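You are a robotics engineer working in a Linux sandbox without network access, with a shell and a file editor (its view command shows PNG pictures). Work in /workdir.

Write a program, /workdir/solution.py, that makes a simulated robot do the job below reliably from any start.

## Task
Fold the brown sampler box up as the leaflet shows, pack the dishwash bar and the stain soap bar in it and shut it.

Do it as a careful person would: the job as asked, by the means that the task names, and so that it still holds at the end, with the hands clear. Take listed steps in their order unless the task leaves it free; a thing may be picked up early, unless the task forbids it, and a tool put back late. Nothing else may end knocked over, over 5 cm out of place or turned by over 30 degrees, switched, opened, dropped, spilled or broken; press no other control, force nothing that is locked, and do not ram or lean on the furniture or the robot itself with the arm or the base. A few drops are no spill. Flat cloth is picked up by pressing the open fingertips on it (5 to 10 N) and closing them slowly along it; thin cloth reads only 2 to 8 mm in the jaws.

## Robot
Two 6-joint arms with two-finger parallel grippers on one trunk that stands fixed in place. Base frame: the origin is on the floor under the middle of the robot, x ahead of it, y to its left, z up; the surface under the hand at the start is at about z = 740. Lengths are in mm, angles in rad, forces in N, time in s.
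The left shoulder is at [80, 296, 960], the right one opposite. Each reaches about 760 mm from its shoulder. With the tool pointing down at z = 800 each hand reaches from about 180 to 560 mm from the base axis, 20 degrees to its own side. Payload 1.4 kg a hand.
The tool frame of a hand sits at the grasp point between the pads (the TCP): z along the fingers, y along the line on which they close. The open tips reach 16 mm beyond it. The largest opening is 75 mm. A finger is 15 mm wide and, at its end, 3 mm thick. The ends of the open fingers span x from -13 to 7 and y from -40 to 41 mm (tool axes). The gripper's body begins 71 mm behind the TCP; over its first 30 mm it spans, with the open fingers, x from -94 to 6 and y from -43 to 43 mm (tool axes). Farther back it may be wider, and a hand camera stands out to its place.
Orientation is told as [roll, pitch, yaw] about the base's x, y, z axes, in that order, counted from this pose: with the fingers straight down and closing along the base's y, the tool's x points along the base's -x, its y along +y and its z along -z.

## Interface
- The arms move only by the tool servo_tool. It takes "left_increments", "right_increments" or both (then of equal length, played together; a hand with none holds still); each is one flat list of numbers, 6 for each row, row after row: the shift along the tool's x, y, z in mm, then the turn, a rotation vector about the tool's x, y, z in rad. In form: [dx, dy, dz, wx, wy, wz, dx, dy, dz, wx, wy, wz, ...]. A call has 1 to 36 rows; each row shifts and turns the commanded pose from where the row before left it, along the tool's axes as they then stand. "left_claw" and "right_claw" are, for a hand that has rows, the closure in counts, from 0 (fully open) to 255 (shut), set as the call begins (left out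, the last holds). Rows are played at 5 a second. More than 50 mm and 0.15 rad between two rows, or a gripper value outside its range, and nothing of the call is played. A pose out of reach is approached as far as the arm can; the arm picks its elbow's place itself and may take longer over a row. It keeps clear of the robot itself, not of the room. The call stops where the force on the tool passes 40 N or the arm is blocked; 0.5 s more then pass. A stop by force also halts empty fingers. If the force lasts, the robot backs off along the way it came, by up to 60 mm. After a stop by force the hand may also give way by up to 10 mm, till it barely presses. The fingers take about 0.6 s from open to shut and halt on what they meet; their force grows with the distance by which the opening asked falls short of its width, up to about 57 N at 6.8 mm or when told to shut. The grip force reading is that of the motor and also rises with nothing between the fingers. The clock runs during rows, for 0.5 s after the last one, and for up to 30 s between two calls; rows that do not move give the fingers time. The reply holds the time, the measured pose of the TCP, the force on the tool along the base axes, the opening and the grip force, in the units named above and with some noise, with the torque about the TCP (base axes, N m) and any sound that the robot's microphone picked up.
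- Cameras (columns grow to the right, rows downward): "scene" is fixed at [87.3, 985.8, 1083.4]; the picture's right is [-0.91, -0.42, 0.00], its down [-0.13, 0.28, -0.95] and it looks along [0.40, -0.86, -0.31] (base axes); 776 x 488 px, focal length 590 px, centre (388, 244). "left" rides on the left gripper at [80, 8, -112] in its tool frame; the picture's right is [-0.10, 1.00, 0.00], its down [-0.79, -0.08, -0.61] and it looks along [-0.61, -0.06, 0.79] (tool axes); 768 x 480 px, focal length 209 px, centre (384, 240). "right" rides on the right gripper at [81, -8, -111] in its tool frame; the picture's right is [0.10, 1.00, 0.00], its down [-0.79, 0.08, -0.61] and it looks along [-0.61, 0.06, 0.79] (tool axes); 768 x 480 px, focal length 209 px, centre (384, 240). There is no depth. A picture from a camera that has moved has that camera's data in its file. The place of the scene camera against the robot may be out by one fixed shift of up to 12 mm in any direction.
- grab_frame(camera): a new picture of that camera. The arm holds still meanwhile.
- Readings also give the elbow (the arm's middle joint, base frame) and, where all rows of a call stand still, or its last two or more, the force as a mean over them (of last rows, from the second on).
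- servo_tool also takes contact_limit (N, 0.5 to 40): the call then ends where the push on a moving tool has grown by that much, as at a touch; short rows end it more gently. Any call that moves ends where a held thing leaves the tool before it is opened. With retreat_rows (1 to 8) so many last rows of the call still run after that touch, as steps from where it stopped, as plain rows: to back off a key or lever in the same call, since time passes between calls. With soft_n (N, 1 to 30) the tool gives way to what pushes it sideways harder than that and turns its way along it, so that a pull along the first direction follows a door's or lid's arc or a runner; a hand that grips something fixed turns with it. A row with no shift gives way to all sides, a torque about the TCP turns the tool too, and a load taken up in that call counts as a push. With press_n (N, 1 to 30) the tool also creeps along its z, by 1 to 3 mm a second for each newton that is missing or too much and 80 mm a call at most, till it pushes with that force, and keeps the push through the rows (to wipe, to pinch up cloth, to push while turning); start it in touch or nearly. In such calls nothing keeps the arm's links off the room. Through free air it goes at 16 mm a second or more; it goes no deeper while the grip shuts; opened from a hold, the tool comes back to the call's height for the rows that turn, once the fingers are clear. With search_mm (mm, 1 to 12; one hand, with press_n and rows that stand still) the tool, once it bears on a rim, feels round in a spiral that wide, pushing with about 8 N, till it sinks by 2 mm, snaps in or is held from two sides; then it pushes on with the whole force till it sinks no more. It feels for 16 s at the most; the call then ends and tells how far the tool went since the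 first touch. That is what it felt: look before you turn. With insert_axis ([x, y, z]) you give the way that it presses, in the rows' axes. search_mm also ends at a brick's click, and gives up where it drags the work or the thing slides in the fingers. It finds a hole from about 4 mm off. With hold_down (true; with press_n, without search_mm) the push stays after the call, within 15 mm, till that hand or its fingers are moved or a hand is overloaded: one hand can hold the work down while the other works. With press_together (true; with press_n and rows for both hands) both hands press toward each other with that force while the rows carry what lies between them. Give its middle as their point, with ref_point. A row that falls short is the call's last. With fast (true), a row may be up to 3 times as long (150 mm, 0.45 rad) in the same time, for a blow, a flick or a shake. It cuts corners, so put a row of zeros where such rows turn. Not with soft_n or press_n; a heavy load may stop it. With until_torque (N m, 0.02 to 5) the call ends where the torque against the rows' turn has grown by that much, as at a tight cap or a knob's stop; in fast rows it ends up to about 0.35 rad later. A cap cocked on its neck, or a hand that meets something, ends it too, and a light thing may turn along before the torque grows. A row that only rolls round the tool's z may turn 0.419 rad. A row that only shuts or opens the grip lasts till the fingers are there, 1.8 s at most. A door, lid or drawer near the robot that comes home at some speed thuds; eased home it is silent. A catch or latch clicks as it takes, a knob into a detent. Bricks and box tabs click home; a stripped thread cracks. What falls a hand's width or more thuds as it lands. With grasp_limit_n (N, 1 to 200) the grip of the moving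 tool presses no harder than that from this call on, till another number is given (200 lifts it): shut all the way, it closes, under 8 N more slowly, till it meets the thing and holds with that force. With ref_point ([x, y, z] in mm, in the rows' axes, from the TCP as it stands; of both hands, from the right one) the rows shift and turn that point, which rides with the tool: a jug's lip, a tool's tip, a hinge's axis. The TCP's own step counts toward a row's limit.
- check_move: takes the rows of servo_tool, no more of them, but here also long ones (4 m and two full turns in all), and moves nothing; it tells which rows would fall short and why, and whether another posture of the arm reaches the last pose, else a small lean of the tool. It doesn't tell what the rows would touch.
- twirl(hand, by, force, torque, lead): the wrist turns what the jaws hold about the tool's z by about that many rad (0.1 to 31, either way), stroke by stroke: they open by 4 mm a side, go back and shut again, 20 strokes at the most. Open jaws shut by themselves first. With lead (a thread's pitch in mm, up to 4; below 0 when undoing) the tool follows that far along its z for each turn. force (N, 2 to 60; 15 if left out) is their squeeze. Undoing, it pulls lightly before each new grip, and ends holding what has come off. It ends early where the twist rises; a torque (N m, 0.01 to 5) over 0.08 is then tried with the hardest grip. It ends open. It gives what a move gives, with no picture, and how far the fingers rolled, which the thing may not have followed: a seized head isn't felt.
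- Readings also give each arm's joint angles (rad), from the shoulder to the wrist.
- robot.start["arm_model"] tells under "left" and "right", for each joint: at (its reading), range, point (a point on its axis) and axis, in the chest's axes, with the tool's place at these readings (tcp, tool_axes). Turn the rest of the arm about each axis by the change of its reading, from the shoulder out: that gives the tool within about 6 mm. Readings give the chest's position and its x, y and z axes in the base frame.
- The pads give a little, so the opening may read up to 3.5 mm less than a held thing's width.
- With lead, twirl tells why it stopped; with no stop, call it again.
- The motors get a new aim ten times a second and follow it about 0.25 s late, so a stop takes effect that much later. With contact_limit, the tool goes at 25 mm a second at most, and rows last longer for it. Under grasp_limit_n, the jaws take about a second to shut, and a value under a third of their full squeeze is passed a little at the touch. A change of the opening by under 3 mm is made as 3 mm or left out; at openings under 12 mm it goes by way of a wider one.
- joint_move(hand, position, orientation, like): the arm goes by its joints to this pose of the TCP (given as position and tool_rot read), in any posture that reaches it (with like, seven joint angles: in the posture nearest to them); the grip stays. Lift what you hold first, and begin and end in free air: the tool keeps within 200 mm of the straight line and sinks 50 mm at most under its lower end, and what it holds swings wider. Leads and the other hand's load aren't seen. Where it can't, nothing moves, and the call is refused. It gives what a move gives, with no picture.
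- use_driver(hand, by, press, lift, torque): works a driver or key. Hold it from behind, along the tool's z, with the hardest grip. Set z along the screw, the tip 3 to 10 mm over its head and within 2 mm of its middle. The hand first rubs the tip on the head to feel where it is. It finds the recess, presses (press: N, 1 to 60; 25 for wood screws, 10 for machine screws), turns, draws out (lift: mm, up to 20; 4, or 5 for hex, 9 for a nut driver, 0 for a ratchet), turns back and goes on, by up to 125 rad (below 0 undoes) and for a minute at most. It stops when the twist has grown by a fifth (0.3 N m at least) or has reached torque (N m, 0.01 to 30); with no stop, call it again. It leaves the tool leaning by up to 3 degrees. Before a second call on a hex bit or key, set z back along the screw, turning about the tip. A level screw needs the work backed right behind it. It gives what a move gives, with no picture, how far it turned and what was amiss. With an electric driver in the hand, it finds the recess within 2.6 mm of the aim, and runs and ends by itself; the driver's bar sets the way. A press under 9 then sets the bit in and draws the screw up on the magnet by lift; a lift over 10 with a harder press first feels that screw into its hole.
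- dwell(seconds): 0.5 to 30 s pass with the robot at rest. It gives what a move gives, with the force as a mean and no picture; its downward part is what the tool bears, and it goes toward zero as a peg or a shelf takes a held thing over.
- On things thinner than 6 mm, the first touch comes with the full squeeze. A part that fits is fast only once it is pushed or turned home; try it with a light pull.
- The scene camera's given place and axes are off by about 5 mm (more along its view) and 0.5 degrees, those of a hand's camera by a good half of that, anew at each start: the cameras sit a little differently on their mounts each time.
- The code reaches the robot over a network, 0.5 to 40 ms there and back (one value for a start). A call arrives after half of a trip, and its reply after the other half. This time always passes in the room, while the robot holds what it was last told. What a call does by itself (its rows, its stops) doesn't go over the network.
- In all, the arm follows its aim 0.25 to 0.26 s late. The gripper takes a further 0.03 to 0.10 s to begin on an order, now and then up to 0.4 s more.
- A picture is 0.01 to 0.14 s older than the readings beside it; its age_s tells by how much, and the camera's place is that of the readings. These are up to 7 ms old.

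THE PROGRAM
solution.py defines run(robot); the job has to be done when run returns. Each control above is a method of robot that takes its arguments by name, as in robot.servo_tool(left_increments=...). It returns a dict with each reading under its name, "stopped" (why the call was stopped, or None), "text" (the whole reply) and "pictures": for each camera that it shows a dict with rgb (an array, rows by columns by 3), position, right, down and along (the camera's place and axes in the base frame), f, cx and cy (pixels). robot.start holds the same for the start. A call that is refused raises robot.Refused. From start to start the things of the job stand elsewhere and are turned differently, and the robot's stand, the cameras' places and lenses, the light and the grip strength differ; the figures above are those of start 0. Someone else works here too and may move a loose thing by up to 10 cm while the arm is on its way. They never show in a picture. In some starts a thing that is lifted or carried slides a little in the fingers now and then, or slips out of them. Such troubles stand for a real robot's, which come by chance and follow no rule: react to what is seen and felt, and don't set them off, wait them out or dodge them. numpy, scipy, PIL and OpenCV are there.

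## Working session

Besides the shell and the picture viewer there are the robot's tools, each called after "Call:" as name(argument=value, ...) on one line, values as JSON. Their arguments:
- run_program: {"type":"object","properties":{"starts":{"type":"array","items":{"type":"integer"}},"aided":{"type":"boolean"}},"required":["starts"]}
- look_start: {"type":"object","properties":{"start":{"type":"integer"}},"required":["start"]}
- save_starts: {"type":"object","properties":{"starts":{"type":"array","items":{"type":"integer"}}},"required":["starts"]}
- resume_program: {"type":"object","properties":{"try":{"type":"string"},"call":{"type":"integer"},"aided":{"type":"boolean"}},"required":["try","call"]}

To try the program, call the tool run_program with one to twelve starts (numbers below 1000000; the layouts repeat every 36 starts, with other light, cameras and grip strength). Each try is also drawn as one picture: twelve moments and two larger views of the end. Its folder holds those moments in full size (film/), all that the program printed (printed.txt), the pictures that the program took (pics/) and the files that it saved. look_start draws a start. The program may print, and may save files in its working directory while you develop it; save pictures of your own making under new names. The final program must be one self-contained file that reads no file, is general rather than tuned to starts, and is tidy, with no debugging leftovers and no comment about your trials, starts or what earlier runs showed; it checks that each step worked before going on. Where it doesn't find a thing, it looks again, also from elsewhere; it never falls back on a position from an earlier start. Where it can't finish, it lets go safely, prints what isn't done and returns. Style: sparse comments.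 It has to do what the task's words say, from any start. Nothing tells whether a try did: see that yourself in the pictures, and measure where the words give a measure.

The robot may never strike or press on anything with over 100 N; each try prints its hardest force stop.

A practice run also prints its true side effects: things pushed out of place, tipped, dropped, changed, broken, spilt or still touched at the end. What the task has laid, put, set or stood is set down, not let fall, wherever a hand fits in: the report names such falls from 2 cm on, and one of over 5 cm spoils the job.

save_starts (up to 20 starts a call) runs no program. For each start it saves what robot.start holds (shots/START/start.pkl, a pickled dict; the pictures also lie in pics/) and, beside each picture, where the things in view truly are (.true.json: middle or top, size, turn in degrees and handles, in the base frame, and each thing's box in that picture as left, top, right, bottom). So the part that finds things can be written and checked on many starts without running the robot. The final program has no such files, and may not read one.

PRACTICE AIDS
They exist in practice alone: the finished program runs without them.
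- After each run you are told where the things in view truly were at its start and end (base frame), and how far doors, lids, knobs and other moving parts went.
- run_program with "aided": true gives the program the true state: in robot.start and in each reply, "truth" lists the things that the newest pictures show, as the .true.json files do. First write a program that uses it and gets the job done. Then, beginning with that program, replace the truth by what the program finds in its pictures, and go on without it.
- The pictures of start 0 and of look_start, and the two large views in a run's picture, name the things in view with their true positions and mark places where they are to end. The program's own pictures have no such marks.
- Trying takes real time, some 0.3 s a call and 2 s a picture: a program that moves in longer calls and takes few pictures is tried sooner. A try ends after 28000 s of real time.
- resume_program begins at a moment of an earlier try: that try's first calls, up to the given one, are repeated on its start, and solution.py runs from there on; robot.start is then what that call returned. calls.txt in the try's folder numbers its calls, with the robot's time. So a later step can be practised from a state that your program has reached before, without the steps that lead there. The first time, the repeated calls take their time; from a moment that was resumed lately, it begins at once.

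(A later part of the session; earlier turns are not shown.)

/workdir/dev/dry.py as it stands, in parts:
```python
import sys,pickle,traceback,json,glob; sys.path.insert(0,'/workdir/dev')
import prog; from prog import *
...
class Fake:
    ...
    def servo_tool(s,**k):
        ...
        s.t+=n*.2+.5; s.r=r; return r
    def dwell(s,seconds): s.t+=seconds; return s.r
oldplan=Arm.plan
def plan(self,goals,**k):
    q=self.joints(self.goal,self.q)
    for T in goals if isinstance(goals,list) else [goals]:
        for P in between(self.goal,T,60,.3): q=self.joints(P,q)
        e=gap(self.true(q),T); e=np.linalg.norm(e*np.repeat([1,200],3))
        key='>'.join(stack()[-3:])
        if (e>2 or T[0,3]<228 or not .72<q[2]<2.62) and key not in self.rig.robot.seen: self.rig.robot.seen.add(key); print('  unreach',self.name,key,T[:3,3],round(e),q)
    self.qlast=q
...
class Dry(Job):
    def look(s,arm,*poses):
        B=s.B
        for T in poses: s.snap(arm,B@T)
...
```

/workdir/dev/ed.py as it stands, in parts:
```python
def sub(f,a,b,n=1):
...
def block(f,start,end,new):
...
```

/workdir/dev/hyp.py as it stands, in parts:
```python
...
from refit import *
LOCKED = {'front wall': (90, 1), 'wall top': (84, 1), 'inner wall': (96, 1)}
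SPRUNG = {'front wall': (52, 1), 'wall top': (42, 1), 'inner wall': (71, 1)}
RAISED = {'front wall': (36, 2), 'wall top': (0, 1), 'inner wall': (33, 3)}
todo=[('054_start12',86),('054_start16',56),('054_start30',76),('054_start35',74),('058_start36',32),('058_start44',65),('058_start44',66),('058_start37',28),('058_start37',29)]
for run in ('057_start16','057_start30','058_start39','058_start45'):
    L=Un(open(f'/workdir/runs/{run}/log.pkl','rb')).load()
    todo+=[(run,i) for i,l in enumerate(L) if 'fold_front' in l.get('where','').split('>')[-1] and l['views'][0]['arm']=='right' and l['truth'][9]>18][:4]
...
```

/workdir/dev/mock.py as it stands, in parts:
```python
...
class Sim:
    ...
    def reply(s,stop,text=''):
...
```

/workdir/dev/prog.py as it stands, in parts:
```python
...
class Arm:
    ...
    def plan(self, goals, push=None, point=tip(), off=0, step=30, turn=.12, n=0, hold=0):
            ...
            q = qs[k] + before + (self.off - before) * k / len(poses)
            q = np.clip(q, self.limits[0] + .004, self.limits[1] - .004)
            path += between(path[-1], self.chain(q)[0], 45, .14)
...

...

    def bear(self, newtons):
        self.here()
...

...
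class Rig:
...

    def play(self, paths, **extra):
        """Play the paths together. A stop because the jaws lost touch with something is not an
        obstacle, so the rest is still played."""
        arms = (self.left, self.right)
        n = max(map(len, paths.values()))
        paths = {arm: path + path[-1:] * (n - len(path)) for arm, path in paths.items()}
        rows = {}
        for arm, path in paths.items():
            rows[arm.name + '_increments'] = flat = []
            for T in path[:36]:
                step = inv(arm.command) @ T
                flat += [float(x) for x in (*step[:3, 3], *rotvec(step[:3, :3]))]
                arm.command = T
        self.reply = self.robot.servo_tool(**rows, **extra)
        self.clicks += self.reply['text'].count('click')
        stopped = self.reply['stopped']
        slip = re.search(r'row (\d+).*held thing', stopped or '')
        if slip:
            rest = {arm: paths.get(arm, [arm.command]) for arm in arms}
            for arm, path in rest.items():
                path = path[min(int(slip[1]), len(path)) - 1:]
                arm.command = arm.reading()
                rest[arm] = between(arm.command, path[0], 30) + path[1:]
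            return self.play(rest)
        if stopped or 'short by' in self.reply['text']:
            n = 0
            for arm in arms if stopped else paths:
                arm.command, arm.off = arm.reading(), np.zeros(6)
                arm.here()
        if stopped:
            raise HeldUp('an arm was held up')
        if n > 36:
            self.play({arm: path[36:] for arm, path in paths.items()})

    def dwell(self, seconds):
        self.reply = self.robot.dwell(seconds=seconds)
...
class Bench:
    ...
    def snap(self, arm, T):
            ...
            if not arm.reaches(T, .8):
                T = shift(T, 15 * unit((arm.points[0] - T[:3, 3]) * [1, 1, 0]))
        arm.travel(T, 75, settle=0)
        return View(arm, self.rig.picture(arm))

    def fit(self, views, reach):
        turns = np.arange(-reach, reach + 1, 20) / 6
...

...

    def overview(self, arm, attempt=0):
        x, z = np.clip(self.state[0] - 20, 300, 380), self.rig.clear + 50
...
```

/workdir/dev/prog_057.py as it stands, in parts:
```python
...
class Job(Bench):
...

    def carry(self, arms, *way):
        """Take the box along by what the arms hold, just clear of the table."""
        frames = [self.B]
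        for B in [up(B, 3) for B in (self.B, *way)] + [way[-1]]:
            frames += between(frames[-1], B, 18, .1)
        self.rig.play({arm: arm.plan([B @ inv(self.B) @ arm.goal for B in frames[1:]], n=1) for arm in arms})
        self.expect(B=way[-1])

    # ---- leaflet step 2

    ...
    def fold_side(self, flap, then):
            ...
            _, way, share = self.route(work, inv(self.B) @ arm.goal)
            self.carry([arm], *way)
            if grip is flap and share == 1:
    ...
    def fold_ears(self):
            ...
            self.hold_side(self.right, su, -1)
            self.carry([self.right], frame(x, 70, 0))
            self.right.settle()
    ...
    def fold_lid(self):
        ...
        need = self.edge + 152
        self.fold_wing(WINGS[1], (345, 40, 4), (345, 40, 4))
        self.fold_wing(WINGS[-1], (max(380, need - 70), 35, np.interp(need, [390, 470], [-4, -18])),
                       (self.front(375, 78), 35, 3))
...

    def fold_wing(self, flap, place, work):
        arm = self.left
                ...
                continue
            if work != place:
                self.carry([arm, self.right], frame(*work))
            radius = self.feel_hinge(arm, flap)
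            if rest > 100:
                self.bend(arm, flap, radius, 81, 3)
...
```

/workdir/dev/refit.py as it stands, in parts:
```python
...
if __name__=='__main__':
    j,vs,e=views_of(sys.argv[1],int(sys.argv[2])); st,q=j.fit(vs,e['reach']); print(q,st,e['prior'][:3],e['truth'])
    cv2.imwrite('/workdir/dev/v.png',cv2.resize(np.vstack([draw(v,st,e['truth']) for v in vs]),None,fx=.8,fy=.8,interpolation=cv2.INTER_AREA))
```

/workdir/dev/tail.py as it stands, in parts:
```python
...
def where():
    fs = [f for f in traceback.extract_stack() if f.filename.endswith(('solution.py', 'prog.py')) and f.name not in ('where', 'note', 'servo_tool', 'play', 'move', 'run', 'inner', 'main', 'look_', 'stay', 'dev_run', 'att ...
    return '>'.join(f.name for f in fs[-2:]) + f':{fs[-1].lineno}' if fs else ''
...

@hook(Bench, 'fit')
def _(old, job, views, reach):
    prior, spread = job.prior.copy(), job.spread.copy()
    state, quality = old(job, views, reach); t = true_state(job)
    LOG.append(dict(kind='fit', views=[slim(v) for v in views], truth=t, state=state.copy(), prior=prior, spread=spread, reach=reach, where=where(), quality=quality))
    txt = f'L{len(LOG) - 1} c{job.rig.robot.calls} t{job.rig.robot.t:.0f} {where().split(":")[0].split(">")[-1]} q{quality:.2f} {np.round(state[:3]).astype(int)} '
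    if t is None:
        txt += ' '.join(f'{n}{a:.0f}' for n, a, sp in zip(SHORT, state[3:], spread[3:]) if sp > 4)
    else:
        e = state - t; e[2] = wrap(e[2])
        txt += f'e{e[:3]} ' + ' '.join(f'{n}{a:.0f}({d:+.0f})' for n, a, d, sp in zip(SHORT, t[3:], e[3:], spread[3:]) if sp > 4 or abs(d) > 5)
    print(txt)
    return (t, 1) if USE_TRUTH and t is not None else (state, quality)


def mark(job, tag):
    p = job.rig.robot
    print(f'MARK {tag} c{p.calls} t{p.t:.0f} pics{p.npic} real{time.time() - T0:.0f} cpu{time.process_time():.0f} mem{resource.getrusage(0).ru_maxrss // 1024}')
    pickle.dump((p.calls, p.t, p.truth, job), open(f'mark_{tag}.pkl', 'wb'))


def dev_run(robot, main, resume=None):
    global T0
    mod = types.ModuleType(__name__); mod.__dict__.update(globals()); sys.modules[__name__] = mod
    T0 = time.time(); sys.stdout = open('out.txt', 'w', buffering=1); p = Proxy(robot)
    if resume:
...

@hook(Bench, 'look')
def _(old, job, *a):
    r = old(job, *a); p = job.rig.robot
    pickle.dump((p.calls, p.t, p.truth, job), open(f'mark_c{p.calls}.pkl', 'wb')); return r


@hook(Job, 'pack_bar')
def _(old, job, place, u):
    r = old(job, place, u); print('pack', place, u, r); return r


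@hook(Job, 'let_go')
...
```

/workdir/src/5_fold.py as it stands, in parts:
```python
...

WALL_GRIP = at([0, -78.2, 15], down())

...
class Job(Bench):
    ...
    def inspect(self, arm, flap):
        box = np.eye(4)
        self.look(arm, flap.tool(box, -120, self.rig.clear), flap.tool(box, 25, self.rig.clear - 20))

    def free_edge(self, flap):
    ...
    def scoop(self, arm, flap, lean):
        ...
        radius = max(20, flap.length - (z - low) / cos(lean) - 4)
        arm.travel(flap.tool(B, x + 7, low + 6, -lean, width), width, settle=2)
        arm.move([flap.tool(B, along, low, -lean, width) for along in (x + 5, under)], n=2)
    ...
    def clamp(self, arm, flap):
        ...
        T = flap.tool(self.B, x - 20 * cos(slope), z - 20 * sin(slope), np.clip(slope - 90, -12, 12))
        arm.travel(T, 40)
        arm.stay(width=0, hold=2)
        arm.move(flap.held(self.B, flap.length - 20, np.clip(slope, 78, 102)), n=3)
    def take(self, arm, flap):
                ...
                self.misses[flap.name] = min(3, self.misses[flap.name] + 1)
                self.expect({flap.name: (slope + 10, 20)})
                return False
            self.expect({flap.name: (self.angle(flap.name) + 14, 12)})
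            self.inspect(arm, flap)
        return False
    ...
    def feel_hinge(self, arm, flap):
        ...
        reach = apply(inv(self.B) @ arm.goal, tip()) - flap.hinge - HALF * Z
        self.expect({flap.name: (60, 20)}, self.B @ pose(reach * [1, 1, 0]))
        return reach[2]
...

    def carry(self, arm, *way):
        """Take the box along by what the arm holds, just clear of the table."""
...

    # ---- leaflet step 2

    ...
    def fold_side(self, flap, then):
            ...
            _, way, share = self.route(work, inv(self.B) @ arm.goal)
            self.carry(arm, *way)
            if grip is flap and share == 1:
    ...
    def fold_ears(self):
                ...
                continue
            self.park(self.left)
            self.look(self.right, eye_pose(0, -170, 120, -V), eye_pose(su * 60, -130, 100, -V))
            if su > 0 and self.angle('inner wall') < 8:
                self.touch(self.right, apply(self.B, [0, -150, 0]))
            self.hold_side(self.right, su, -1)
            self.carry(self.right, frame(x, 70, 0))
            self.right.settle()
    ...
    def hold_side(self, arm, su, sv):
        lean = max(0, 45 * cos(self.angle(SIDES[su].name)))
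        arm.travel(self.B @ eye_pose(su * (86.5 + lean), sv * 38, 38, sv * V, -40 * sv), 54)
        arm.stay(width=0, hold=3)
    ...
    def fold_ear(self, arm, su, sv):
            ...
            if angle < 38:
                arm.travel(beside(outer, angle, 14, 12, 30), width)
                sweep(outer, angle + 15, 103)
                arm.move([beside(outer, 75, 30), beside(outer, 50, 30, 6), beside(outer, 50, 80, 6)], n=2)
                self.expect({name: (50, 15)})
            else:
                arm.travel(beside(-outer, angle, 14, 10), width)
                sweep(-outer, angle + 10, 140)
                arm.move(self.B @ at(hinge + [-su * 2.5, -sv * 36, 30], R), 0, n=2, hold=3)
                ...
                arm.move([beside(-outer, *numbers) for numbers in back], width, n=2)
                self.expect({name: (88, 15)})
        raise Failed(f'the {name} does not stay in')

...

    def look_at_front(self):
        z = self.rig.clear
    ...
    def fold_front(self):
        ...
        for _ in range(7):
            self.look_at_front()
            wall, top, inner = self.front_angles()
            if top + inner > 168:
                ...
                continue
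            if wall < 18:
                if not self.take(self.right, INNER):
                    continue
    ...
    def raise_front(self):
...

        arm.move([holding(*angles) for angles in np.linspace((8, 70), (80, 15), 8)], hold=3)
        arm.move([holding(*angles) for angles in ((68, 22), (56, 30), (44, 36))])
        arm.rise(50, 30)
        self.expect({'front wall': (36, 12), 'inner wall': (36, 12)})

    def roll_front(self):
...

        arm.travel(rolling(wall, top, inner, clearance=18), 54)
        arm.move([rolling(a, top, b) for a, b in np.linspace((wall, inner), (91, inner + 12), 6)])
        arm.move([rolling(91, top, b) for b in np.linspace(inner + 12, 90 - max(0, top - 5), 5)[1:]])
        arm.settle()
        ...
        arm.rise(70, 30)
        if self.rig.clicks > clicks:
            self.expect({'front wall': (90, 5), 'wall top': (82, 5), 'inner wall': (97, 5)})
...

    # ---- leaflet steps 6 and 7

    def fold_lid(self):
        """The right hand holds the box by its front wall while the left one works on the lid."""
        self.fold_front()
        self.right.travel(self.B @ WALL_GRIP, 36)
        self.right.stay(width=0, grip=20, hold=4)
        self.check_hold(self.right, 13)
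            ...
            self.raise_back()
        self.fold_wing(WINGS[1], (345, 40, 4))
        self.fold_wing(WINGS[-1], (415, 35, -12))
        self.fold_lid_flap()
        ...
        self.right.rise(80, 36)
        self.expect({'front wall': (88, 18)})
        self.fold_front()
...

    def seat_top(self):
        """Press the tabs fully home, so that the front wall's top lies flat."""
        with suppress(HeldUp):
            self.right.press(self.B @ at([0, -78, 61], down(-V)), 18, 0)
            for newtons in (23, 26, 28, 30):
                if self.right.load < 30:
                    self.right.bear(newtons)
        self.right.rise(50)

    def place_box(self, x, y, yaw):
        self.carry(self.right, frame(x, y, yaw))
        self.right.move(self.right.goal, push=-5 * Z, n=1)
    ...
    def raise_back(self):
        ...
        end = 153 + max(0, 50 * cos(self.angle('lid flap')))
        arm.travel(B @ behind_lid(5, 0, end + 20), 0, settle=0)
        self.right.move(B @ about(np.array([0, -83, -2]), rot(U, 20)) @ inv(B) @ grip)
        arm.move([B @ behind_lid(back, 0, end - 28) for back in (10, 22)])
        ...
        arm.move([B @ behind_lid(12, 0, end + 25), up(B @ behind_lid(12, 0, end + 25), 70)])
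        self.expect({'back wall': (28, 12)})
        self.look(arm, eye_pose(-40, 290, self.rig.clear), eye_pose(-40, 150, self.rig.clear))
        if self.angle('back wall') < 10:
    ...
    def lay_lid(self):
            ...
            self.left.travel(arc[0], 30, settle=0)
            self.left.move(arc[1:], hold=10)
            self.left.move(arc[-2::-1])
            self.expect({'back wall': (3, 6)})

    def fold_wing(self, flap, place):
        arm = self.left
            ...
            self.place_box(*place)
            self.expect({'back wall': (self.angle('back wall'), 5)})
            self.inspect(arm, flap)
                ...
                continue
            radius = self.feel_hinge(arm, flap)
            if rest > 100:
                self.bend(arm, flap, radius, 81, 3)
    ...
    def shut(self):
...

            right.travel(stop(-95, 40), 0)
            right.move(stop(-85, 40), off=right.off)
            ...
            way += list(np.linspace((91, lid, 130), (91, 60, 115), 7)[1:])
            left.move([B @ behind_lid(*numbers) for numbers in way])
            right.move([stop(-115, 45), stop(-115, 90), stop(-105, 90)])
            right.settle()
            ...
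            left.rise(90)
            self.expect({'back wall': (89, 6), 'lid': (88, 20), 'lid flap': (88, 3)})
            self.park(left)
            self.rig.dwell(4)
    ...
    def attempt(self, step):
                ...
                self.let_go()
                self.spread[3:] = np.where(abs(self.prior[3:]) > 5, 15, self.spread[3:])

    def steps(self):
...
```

```bash
cd /workdir && printf '\n\ndef run(robot): dev_run(robot, chain_)\n' > dev/m1.py && python3 - <<'E'
import sys; sys.path.insert(0,'/workdir/dev')
from ed import *
# arms
sub('r',"self.limits[0] + .004, self.limits[1] - .004","self.limits[0] + .02, self.limits[1] - .02")
sub('r','''    def bear(self''','''    def approach(self, T, over, width):
        """Come down on T from a halt so far above it, where the joints' lag is taken up."""
        self.travel(up(T, over), width)
        self.move(T, off=self.off, step=15)
        self.settle()

    def bear(self''')
block('r','    def play(self','    def dwell','''    def play(self, paths, **extra):
        """Play the paths together. If the jaws lose touch with something or a row falls short,
        the rest is still played."""
        arms = (self.left, self.right)
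        n = max(map(len, paths.values()))
        paths = {arm: path + path[-1:] * (n - len(path)) for arm, path in paths.items()}
        rows = {}
        for arm, path in paths.items():
            rows[arm.name + '_increments'] = flat = []
            for T in path[:36]:
                step = inv(arm.command) @ T
                flat += [float(x) for x in (*step[:3, 3], *rotvec(step[:3, :3]))]
                arm.command = T
        self.reply = self.robot.servo_tool(**rows, **extra)
        stopped, done = self.reply['stopped'], 36
        slip = re.search(r'row (\\d+).*held thing', stopped or '')
        short = re.search(r'row (\\d+).*short by', self.reply['text'])
        self.clicks += self.reply['text'].count('click')
        if slip:
            done = min(int(slip[1]), n) - 1
            paths = {arm: paths.get(arm, [arm.command] * n) for arm in arms}
        elif short:
            done = int(short[1])
        for arm in arms if stopped else paths if short else ():
            arm.command = arm.reading()
            if not slip and (stopped or done >= n):
                arm.off = np.zeros(6)
                arm.here()
        if stopped and not slip:
            raise HeldUp('an arm was held up')
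        if done < n:
            self.play({arm: between(arm.command, path[done], 45, .14) + path[done + 1:]
                       for arm, path in paths.items()})

''')
# looking
sub('j','''                T = shift(T, 15 * unit((arm.points[0] - T[:3, 3]) * [1, 1, 0]))
''','''                T = shift(T, 15 * unit((arm.points[0] - T[:3, 3]) * [1, 1, 0]))
            elif not arm.fits(T):
                T = shift(T, 15 * U)
''')
block('j','    def fit(self','    def overview','''    def fit(self, views, reach, case):
        self.expect(case)
        for view in views:
            view.camera = view.expected()
        state = locate(views, self.prior, np.arange(-reach, reach + 1, 20) / 6, reach)
        prior = np.r_[state[:3], self.prior[3:]]
        for radii in ((8, 6, 4), (5, 3, 2.5, 2.5)):
            state = scan(views, state, prior, self.spread)
            state, _ = refine(views, state, prior, self.spread, radii)
        return min(agreement(view, state) for view in views), state, case

    def look(self, arm, *poses, cases=({},)):
        """Update the box from pictures at poses given in its frame. Of several cases, each a set
        of expected angles, the one that fits best is taken."""
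        views = [self.snap(arm, self.B @ T) for T in poses]
        for attempt in range(3):
            if attempt:
                self.spread[3:] = np.maximum(self.spread[3:], 12 * (attempt - 1))
                views = [self.snap(arm, T) for T in self.overview(arm, attempt - 1)]
            fits = [self.fit(views, 240 if attempt else 60, case) for case in cases]
            quality, state, case = max(fits, key=lambda fit: fit[0])
            if quality > .86:
                break
        if quality < .75:
            raise Failed('the box could not be made out')
        self.expect(case)
        self.prior, self.spread = np.where(self.spread > 4, state, self.prior), STEADY.copy()
        self.believe(state)
        return views

''')
# job
sub('f','''WALL_GRIP =''','''LOCKED = {'front wall': (90, 1), 'wall top': (84, 1), 'inner wall': (96, 1)}
SPRUNG = {'front wall': (52, 1), 'wall top': (42, 1), 'inner wall': (71, 1)}
RAISED = {'front wall': (36, 2), 'wall top': (0, 1), 'inner wall': (33, 3)}
SHUT = {'back wall': (88, 1), 'lid': (92, 1), 'lid flap': (88, 1)}
AJAR = {'back wall': (55, 16), 'lid': (45, 18), 'lid flap': (75, 20)}
WALL_GRIP =''')
sub('f','''        box = np.eye(4)
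''','''        box = np.eye(4)
        self.expect({flap.name: (self.angle(flap.name), 35)})
''')
sub('f',"arm.travel(flap.tool(B, x + 7, low + 6, -lean, width), width, settle=2)","arm.approach(flap.tool(B, x + 7, low + 6, -lean, width), z - low + 4, width)")
sub('f',"        arm.travel(T, 40)\n","        arm.approach(T, 30, 40)\n")
sub('f','''                self.expect({flap.name: (slope + 10, 20)})
                return False
            self.expect({flap.name: (self.angle(flap.name) + 14, 12)})
''','''                return False
''')
sub('f','''        self.expect({flap.name: (60, 20)}, self.B @ pose''','''        self.expect(B=self.B @ pose''')
block('f','    def carry(','    # ---- leaflet step 2','''    def carry(self, arms, *way):
        """Take the box along by what the arms hold, just clear of the table."""
        frames = [self.B]
        for B in [up(B, 3) for B in (self.B, *way)] + [way[-1]]:
            frames += between(frames[-1], B, 18, .1)
        self.rig.play({arm: arm.plan([B @ inv(self.B) @ arm.goal for B in frames[1:]], n=1) for arm in arms})
        self.expect(B=way[-1])

''')
sub('f','self.carry(arm,','self.carry([arm],',0)
sub('f','self.carry(self.right,','self.carry([self.right],',0)
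sub('f',"""        self.fold_wing(WINGS[1], (345, 40, 4))
        self.fold_wing(WINGS[-1], (415, 35, -12))""","""        self.fold_wing(WINGS[1], (345, 40, 4), (345, 40, 4))
        self.fold_wing(WINGS[-1], (398, 35, -18), (self.front(375, 78), 35, 3))""")
sub('f',"def fold_wing(self, flap, place):","def fold_wing(self, flap, place, work):")
sub('f',"""            radius = self.feel_hinge(arm, flap)
            if rest > 100:""","""            if work != place:
                self.carry([arm, self.right], frame(*work))
            radius = self.feel_hinge(arm, flap)
            if rest > 100:""")
sub('f',"arm.travel(self.B @ eye_pose(su * (86.5 + lean), sv * 38, 38, sv * V, -40 * sv), 54)","arm.approach(self.B @ eye_pose(su * (86.5 + lean), sv * 38, 38, sv * V, -40 * sv), 35, 48)")
sub('f','''                arm.travel(beside(outer, angle, 14, 12, 30), width)
''','''                self.expect({name: (45, 20)})
                arm.approach(beside(outer, angle, 14, 12, 30), 55, width)
''')
sub('f','''                self.expect({name: (50, 15)})
''','')
sub('f','''                arm.travel(beside(-outer, angle, 14, 10), width)
''','''                self.expect({name: (85, 17)})
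                arm.approach(beside(-outer, angle, 14, 10), 55, width)
''')
sub('f','''                self.expect({name: (88, 15)})
''','')
block('f','    def look_at_front(','            if wall < 18:\n                if not','''    def look_at_front(self, *cases):
        z = self.rig.clear
        self.look(self.right, eye_pose(-20, -240, z), eye_pose(-70, -135, z), cases=cases or ({},))

    def fold_front(self):
        self.park(self.left)
        for _ in range(7):
            self.look_at_front(*(LOCKED, SPRUNG, RAISED) * int(self.angle('front wall') > 45))
            wall = self.angle('front wall')
            if wall > 80:
                return self.seat_top()
''')
sub('f','''        arm.move([holding(*angles) for angles in np.linspace''','''        self.expect({'front wall': (32, 14), 'inner wall': (42, 14)})
        arm.move([holding(*angles) for angles in np.linspace''')
sub('f','''        arm.rise(50, 30)
        self.expect({'front wall': (36, 12), 'inner wall': (36, 12)})
''','''        arm.rise(50, 30)
''')
sub('f','''clearance=18), 54)
''','''clearance=18), 54)
        self.expect({**LOCKED, **{ear_name(su, -1): (90, 3) for su in (-1, 1)}})
''')
block('f',"        if self.rig.clicks > clicks:","    # ---- leaflet steps 6",'''
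    def seat_top(self):
        """Press the tabs fully home, so that the front wall's top lies flat."""
        with suppress(HeldUp):
            self.right.press(self.B @ at([0, -78, 61], down(-V)), 18, 0)
            for newtons in (23, 26, 28, 30):
                if self.right.load < 30:
                    self.right.bear(newtons)
        self.right.rise(50)

''')
sub('f','''        self.fold_front()
        self.right.travel(self.B @ WALL_GRIP, 36)''','''        self.park(self.left)
        self.look_at_front(LOCKED, SPRUNG)
        if self.angle('front wall') < 80:
            self.fold_front()
        self.right.approach(self.B @ WALL_GRIP, 55, 36)''')
block('f',"        self.expect({'front wall': (88, 18)})","    def place_box",'''        self.fold_front()

''')
sub('f','''        arm.travel(B @ behind_lid(5, 0, end + 20), 0, settle=0)
''','''        self.expect({'back wall': (26, 12)})
        arm.travel(B @ behind_lid(5, 0, end + 20), 0, settle=0)
''')
sub('f','''        self.expect({'back wall': (28, 12)})
''','')
sub('f','''            self.left.move(arc[1:], hold=10)
            self.left.move(arc[-2::-1])
            self.expect({'back wall': (3, 6)})
''','''            self.expect({'back wall': (5, 10)})
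            self.left.move(arc[1:], hold=10)
            self.left.move(arc[-2::-1])
''')
sub('f',"self.expect({'back wall': (self.angle('back wall'), 5)})","self.expect({'back wall': (self.angle('back wall'), 8)})")
sub('f','''            self.look_at_front()
            back, lid, B''','''            self.look_at_front(*(SHUT, AJAR) * int(self.angle('lid') > 60))
            back, lid, B''')
sub('f',"right.travel(stop(-95, 40), 0)","right.approach(stop(-95, 40), 35, 0)")
sub('f','''            left.move([B @ behind_lid(*numbers) for numbers in way])
''','''            self.expect(SHUT)
            left.move([B @ behind_lid(*numbers) for numbers in way])
''')
sub('f','''            self.expect({'back wall': (89, 6), 'lid': (88, 20), 'lid flap': (88, 3)})
''','')
sub('f','''                self.spread[3:] = np.where(abs(self.prior[3:]) > 5, 15, self.spread[3:])
''','')
t='/workdir/dev/tail.py'
block(t,"@hook(Bench, 'fit')","def mark(",'''@hook(Bench, 'fit')
def _(old, job, views, reach, case):
    quality, state, case = old(job, views, reach, case); t = true_state(job); prior, spread = job.prior.copy(), job.spread.copy()
    LOG.append(dict(kind='fit', views=[slim(v) for v in views], truth=t, state=state.copy(), prior=prior, spread=spread, reach=reach, where=where(), quality=quality))
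    txt = f'L{len(LOG) - 1} c{job.rig.robot.calls} t{job.rig.robot.t:.0f} {where().split(":")[0].split(">")[-1]} q{quality:.2f} {np.round(state[:3]).astype(int)} '
    if t is None:
        txt += ' '.join(f'{n}{a:.0f}' for n, a, sp in zip(SHORT, state[3:], spread[3:]) if sp != 3)
    else:
        e = state - t; e[2] = wrap(e[2])
        txt += f'e{e[:3]} ' + ' '.join(f'{n}{a:.0f}({d:+.0f})' for n, a, d, sp in zip(SHORT, t[3:], e[3:], spread[3:]) if sp != 3 or abs(d) > 5)
    PENDING.append((job.rig.robot.calls, quality, txt))
    return quality, state, case


PENDING = []


def flush_fits():
    for c in sorted({p[0] for p in PENDING}):
        ps = sorted(p for p in PENDING if p[0] == c)
        print(ps[-1][2], *[f'/{p[1]:.2f}' for p in ps[-2::-1]])
    PENDING.clear()


''')
block(t,"@hook(Bench, 'look')","@hook(Job, 'pack_bar')",'''@hook(Bench, 'look')
def _(old, job, *a, **k):
    try:
        r = old(job, *a, **k)
    finally:
        flush_fits()
    p = job.rig.robot
    pickle.dump((p.calls, p.t, p.truth, job), open(f'mark_c{p.calls}.pkl', 'wb')); return r


''')
sub(t,"'step_')","'step_', '<listcomp>', 'approach')")
sub('/workdir/dev/refit.py',"st,q=j.fit(vs,e['reach'])","q,st,_=j.fit(vs,e['reach'],{})")
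p='/workdir/dev/dry.py'
sub(p,'''    def look(s,arm,*poses):
        B=s.B''','''    def inspect(s,arm,flap): s.fl=flap.name; Job.inspect(s,arm,flap)
    def take(s,arm,flap):
        s.expect({flap.name:(max(24,s.angle(flap.name)),3)}) if s.misses[flap.name+'p'] else (s.pinch(arm,flap),s.misses.update([flap.name+'p']),s.expect({flap.name:(24,3)}))
        return Job.take(s,arm,flap)
    def look(s,arm,*poses,cases=()):
        B=s.B''')
sub(p,"key='>'.join(stack()[-3:])","key='>'.join(stack()[-3:])+' '+getattr(self.rig.robot.job,'fl','')")
sub(p,"not .72<q[2]<2.62)","not .72<q[2]<2.7 or abs(q[3])>1.54)")
sub(p,"T[:3,3],round(e),q)","T[:3,3],round(e),np.round(q,2).tolist())")
sub(p,"        for P in between(self.goal,T,60,.3): q=self.joints(P,q)\n","        for P in between(last,T,60,.3): q=self.joints(P,q)\n        last=T\n")
sub(p,"    q=self.joints(self.goal,self.q)\n","    q=self.joints(self.goal,self.q); last=self.goal\n")
E
sed -n '/def take/,/def check_hold/p' src/5_fold.py; sh dev/make.sh m1; python3 dev/dry.py "[(400,150,-35,165),(480,200,-30,315)]" 7 | sed 's/  fold_[a-z]* t[^;]*;//g'
```

```text
    def take(self, arm, flap):
        """Get the flap between the jaws, nearly upright. After a miss, it is raised more first."""
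        for _ in range(6):
            slope, lean = self.free_edge(flap)[2], self.scoop_lean(arm, flap)
            ready = self.angle(flap.name) > max(14, 32 - lean) + 4 * self.misses[flap.name]
            try:
                if not ready:
                    self.pinch(arm, flap)
                elif slope < 60:
                    self.scoop(arm, flap, lean)
                else:
                    self.clamp(arm, flap)
                if ready and 1 < arm.width < 4.8:
                    return True
            except HeldUp:
                arm.rise(55, 75)
            if ready:
                arm.rise(60, min(75, arm.width + 40))
                self.misses[flap.name] = min(3, self.misses[flap.name] + 1)
                return False
            self.inspect(arm, flap)
        return False

    def check_hold(self, arm, most=4.8):
400 150 -35 165
 at [362.9 143.2 -35. ]
FAILED the left side does not stand [362.9 143.2 -35.    0.   24.    0.    0.    0.    0.    0.    0.    0.    0.    0.    0.    0.    0. ]

480 200 -30 315
  unreach left bring>press  [514.  258.9 866. ] 0 [0.08, 1.04, 0.72, 1.38, 1.57, 0.08]
 at [459.8 135.4 -30. ]
  unreach left take>scoop>approach right side [512.5 236.7 862.9] 0 [0.2, 1.08, 0.67, 1.54, 1.5, -1.23]
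  unreach left fold_lid>fold_wing right wing [387.5 275.5 769.1] 0 [0.33, 0.43, 2.71, -0.66, 1.82, -1.26]
  unreach left fold_lid>fold_wing>flatten right wing [358.3 273.5 774.3] 0 [0.36, 0.31, 2.76, -0.51, 1.82, -1.21]
  unreach left fold_lid>fold_wing>carry left wing [308.9 270.5 778.9] 0 [0.36, 0.12, 2.73, -0.04, 1.68, -1.27]
  unreach right pack>snap lid flap [409.   31.7 938.3] 0 [0.77, 0.94, 0.6, 1.46, 1.42, -0.79]
  pack t712 n413 p72 [375.  35.   0.];  shut t750 n432 p76 [375.  35.   0.];  let_go t759 n438 p76 [375.  35.   0.];
```

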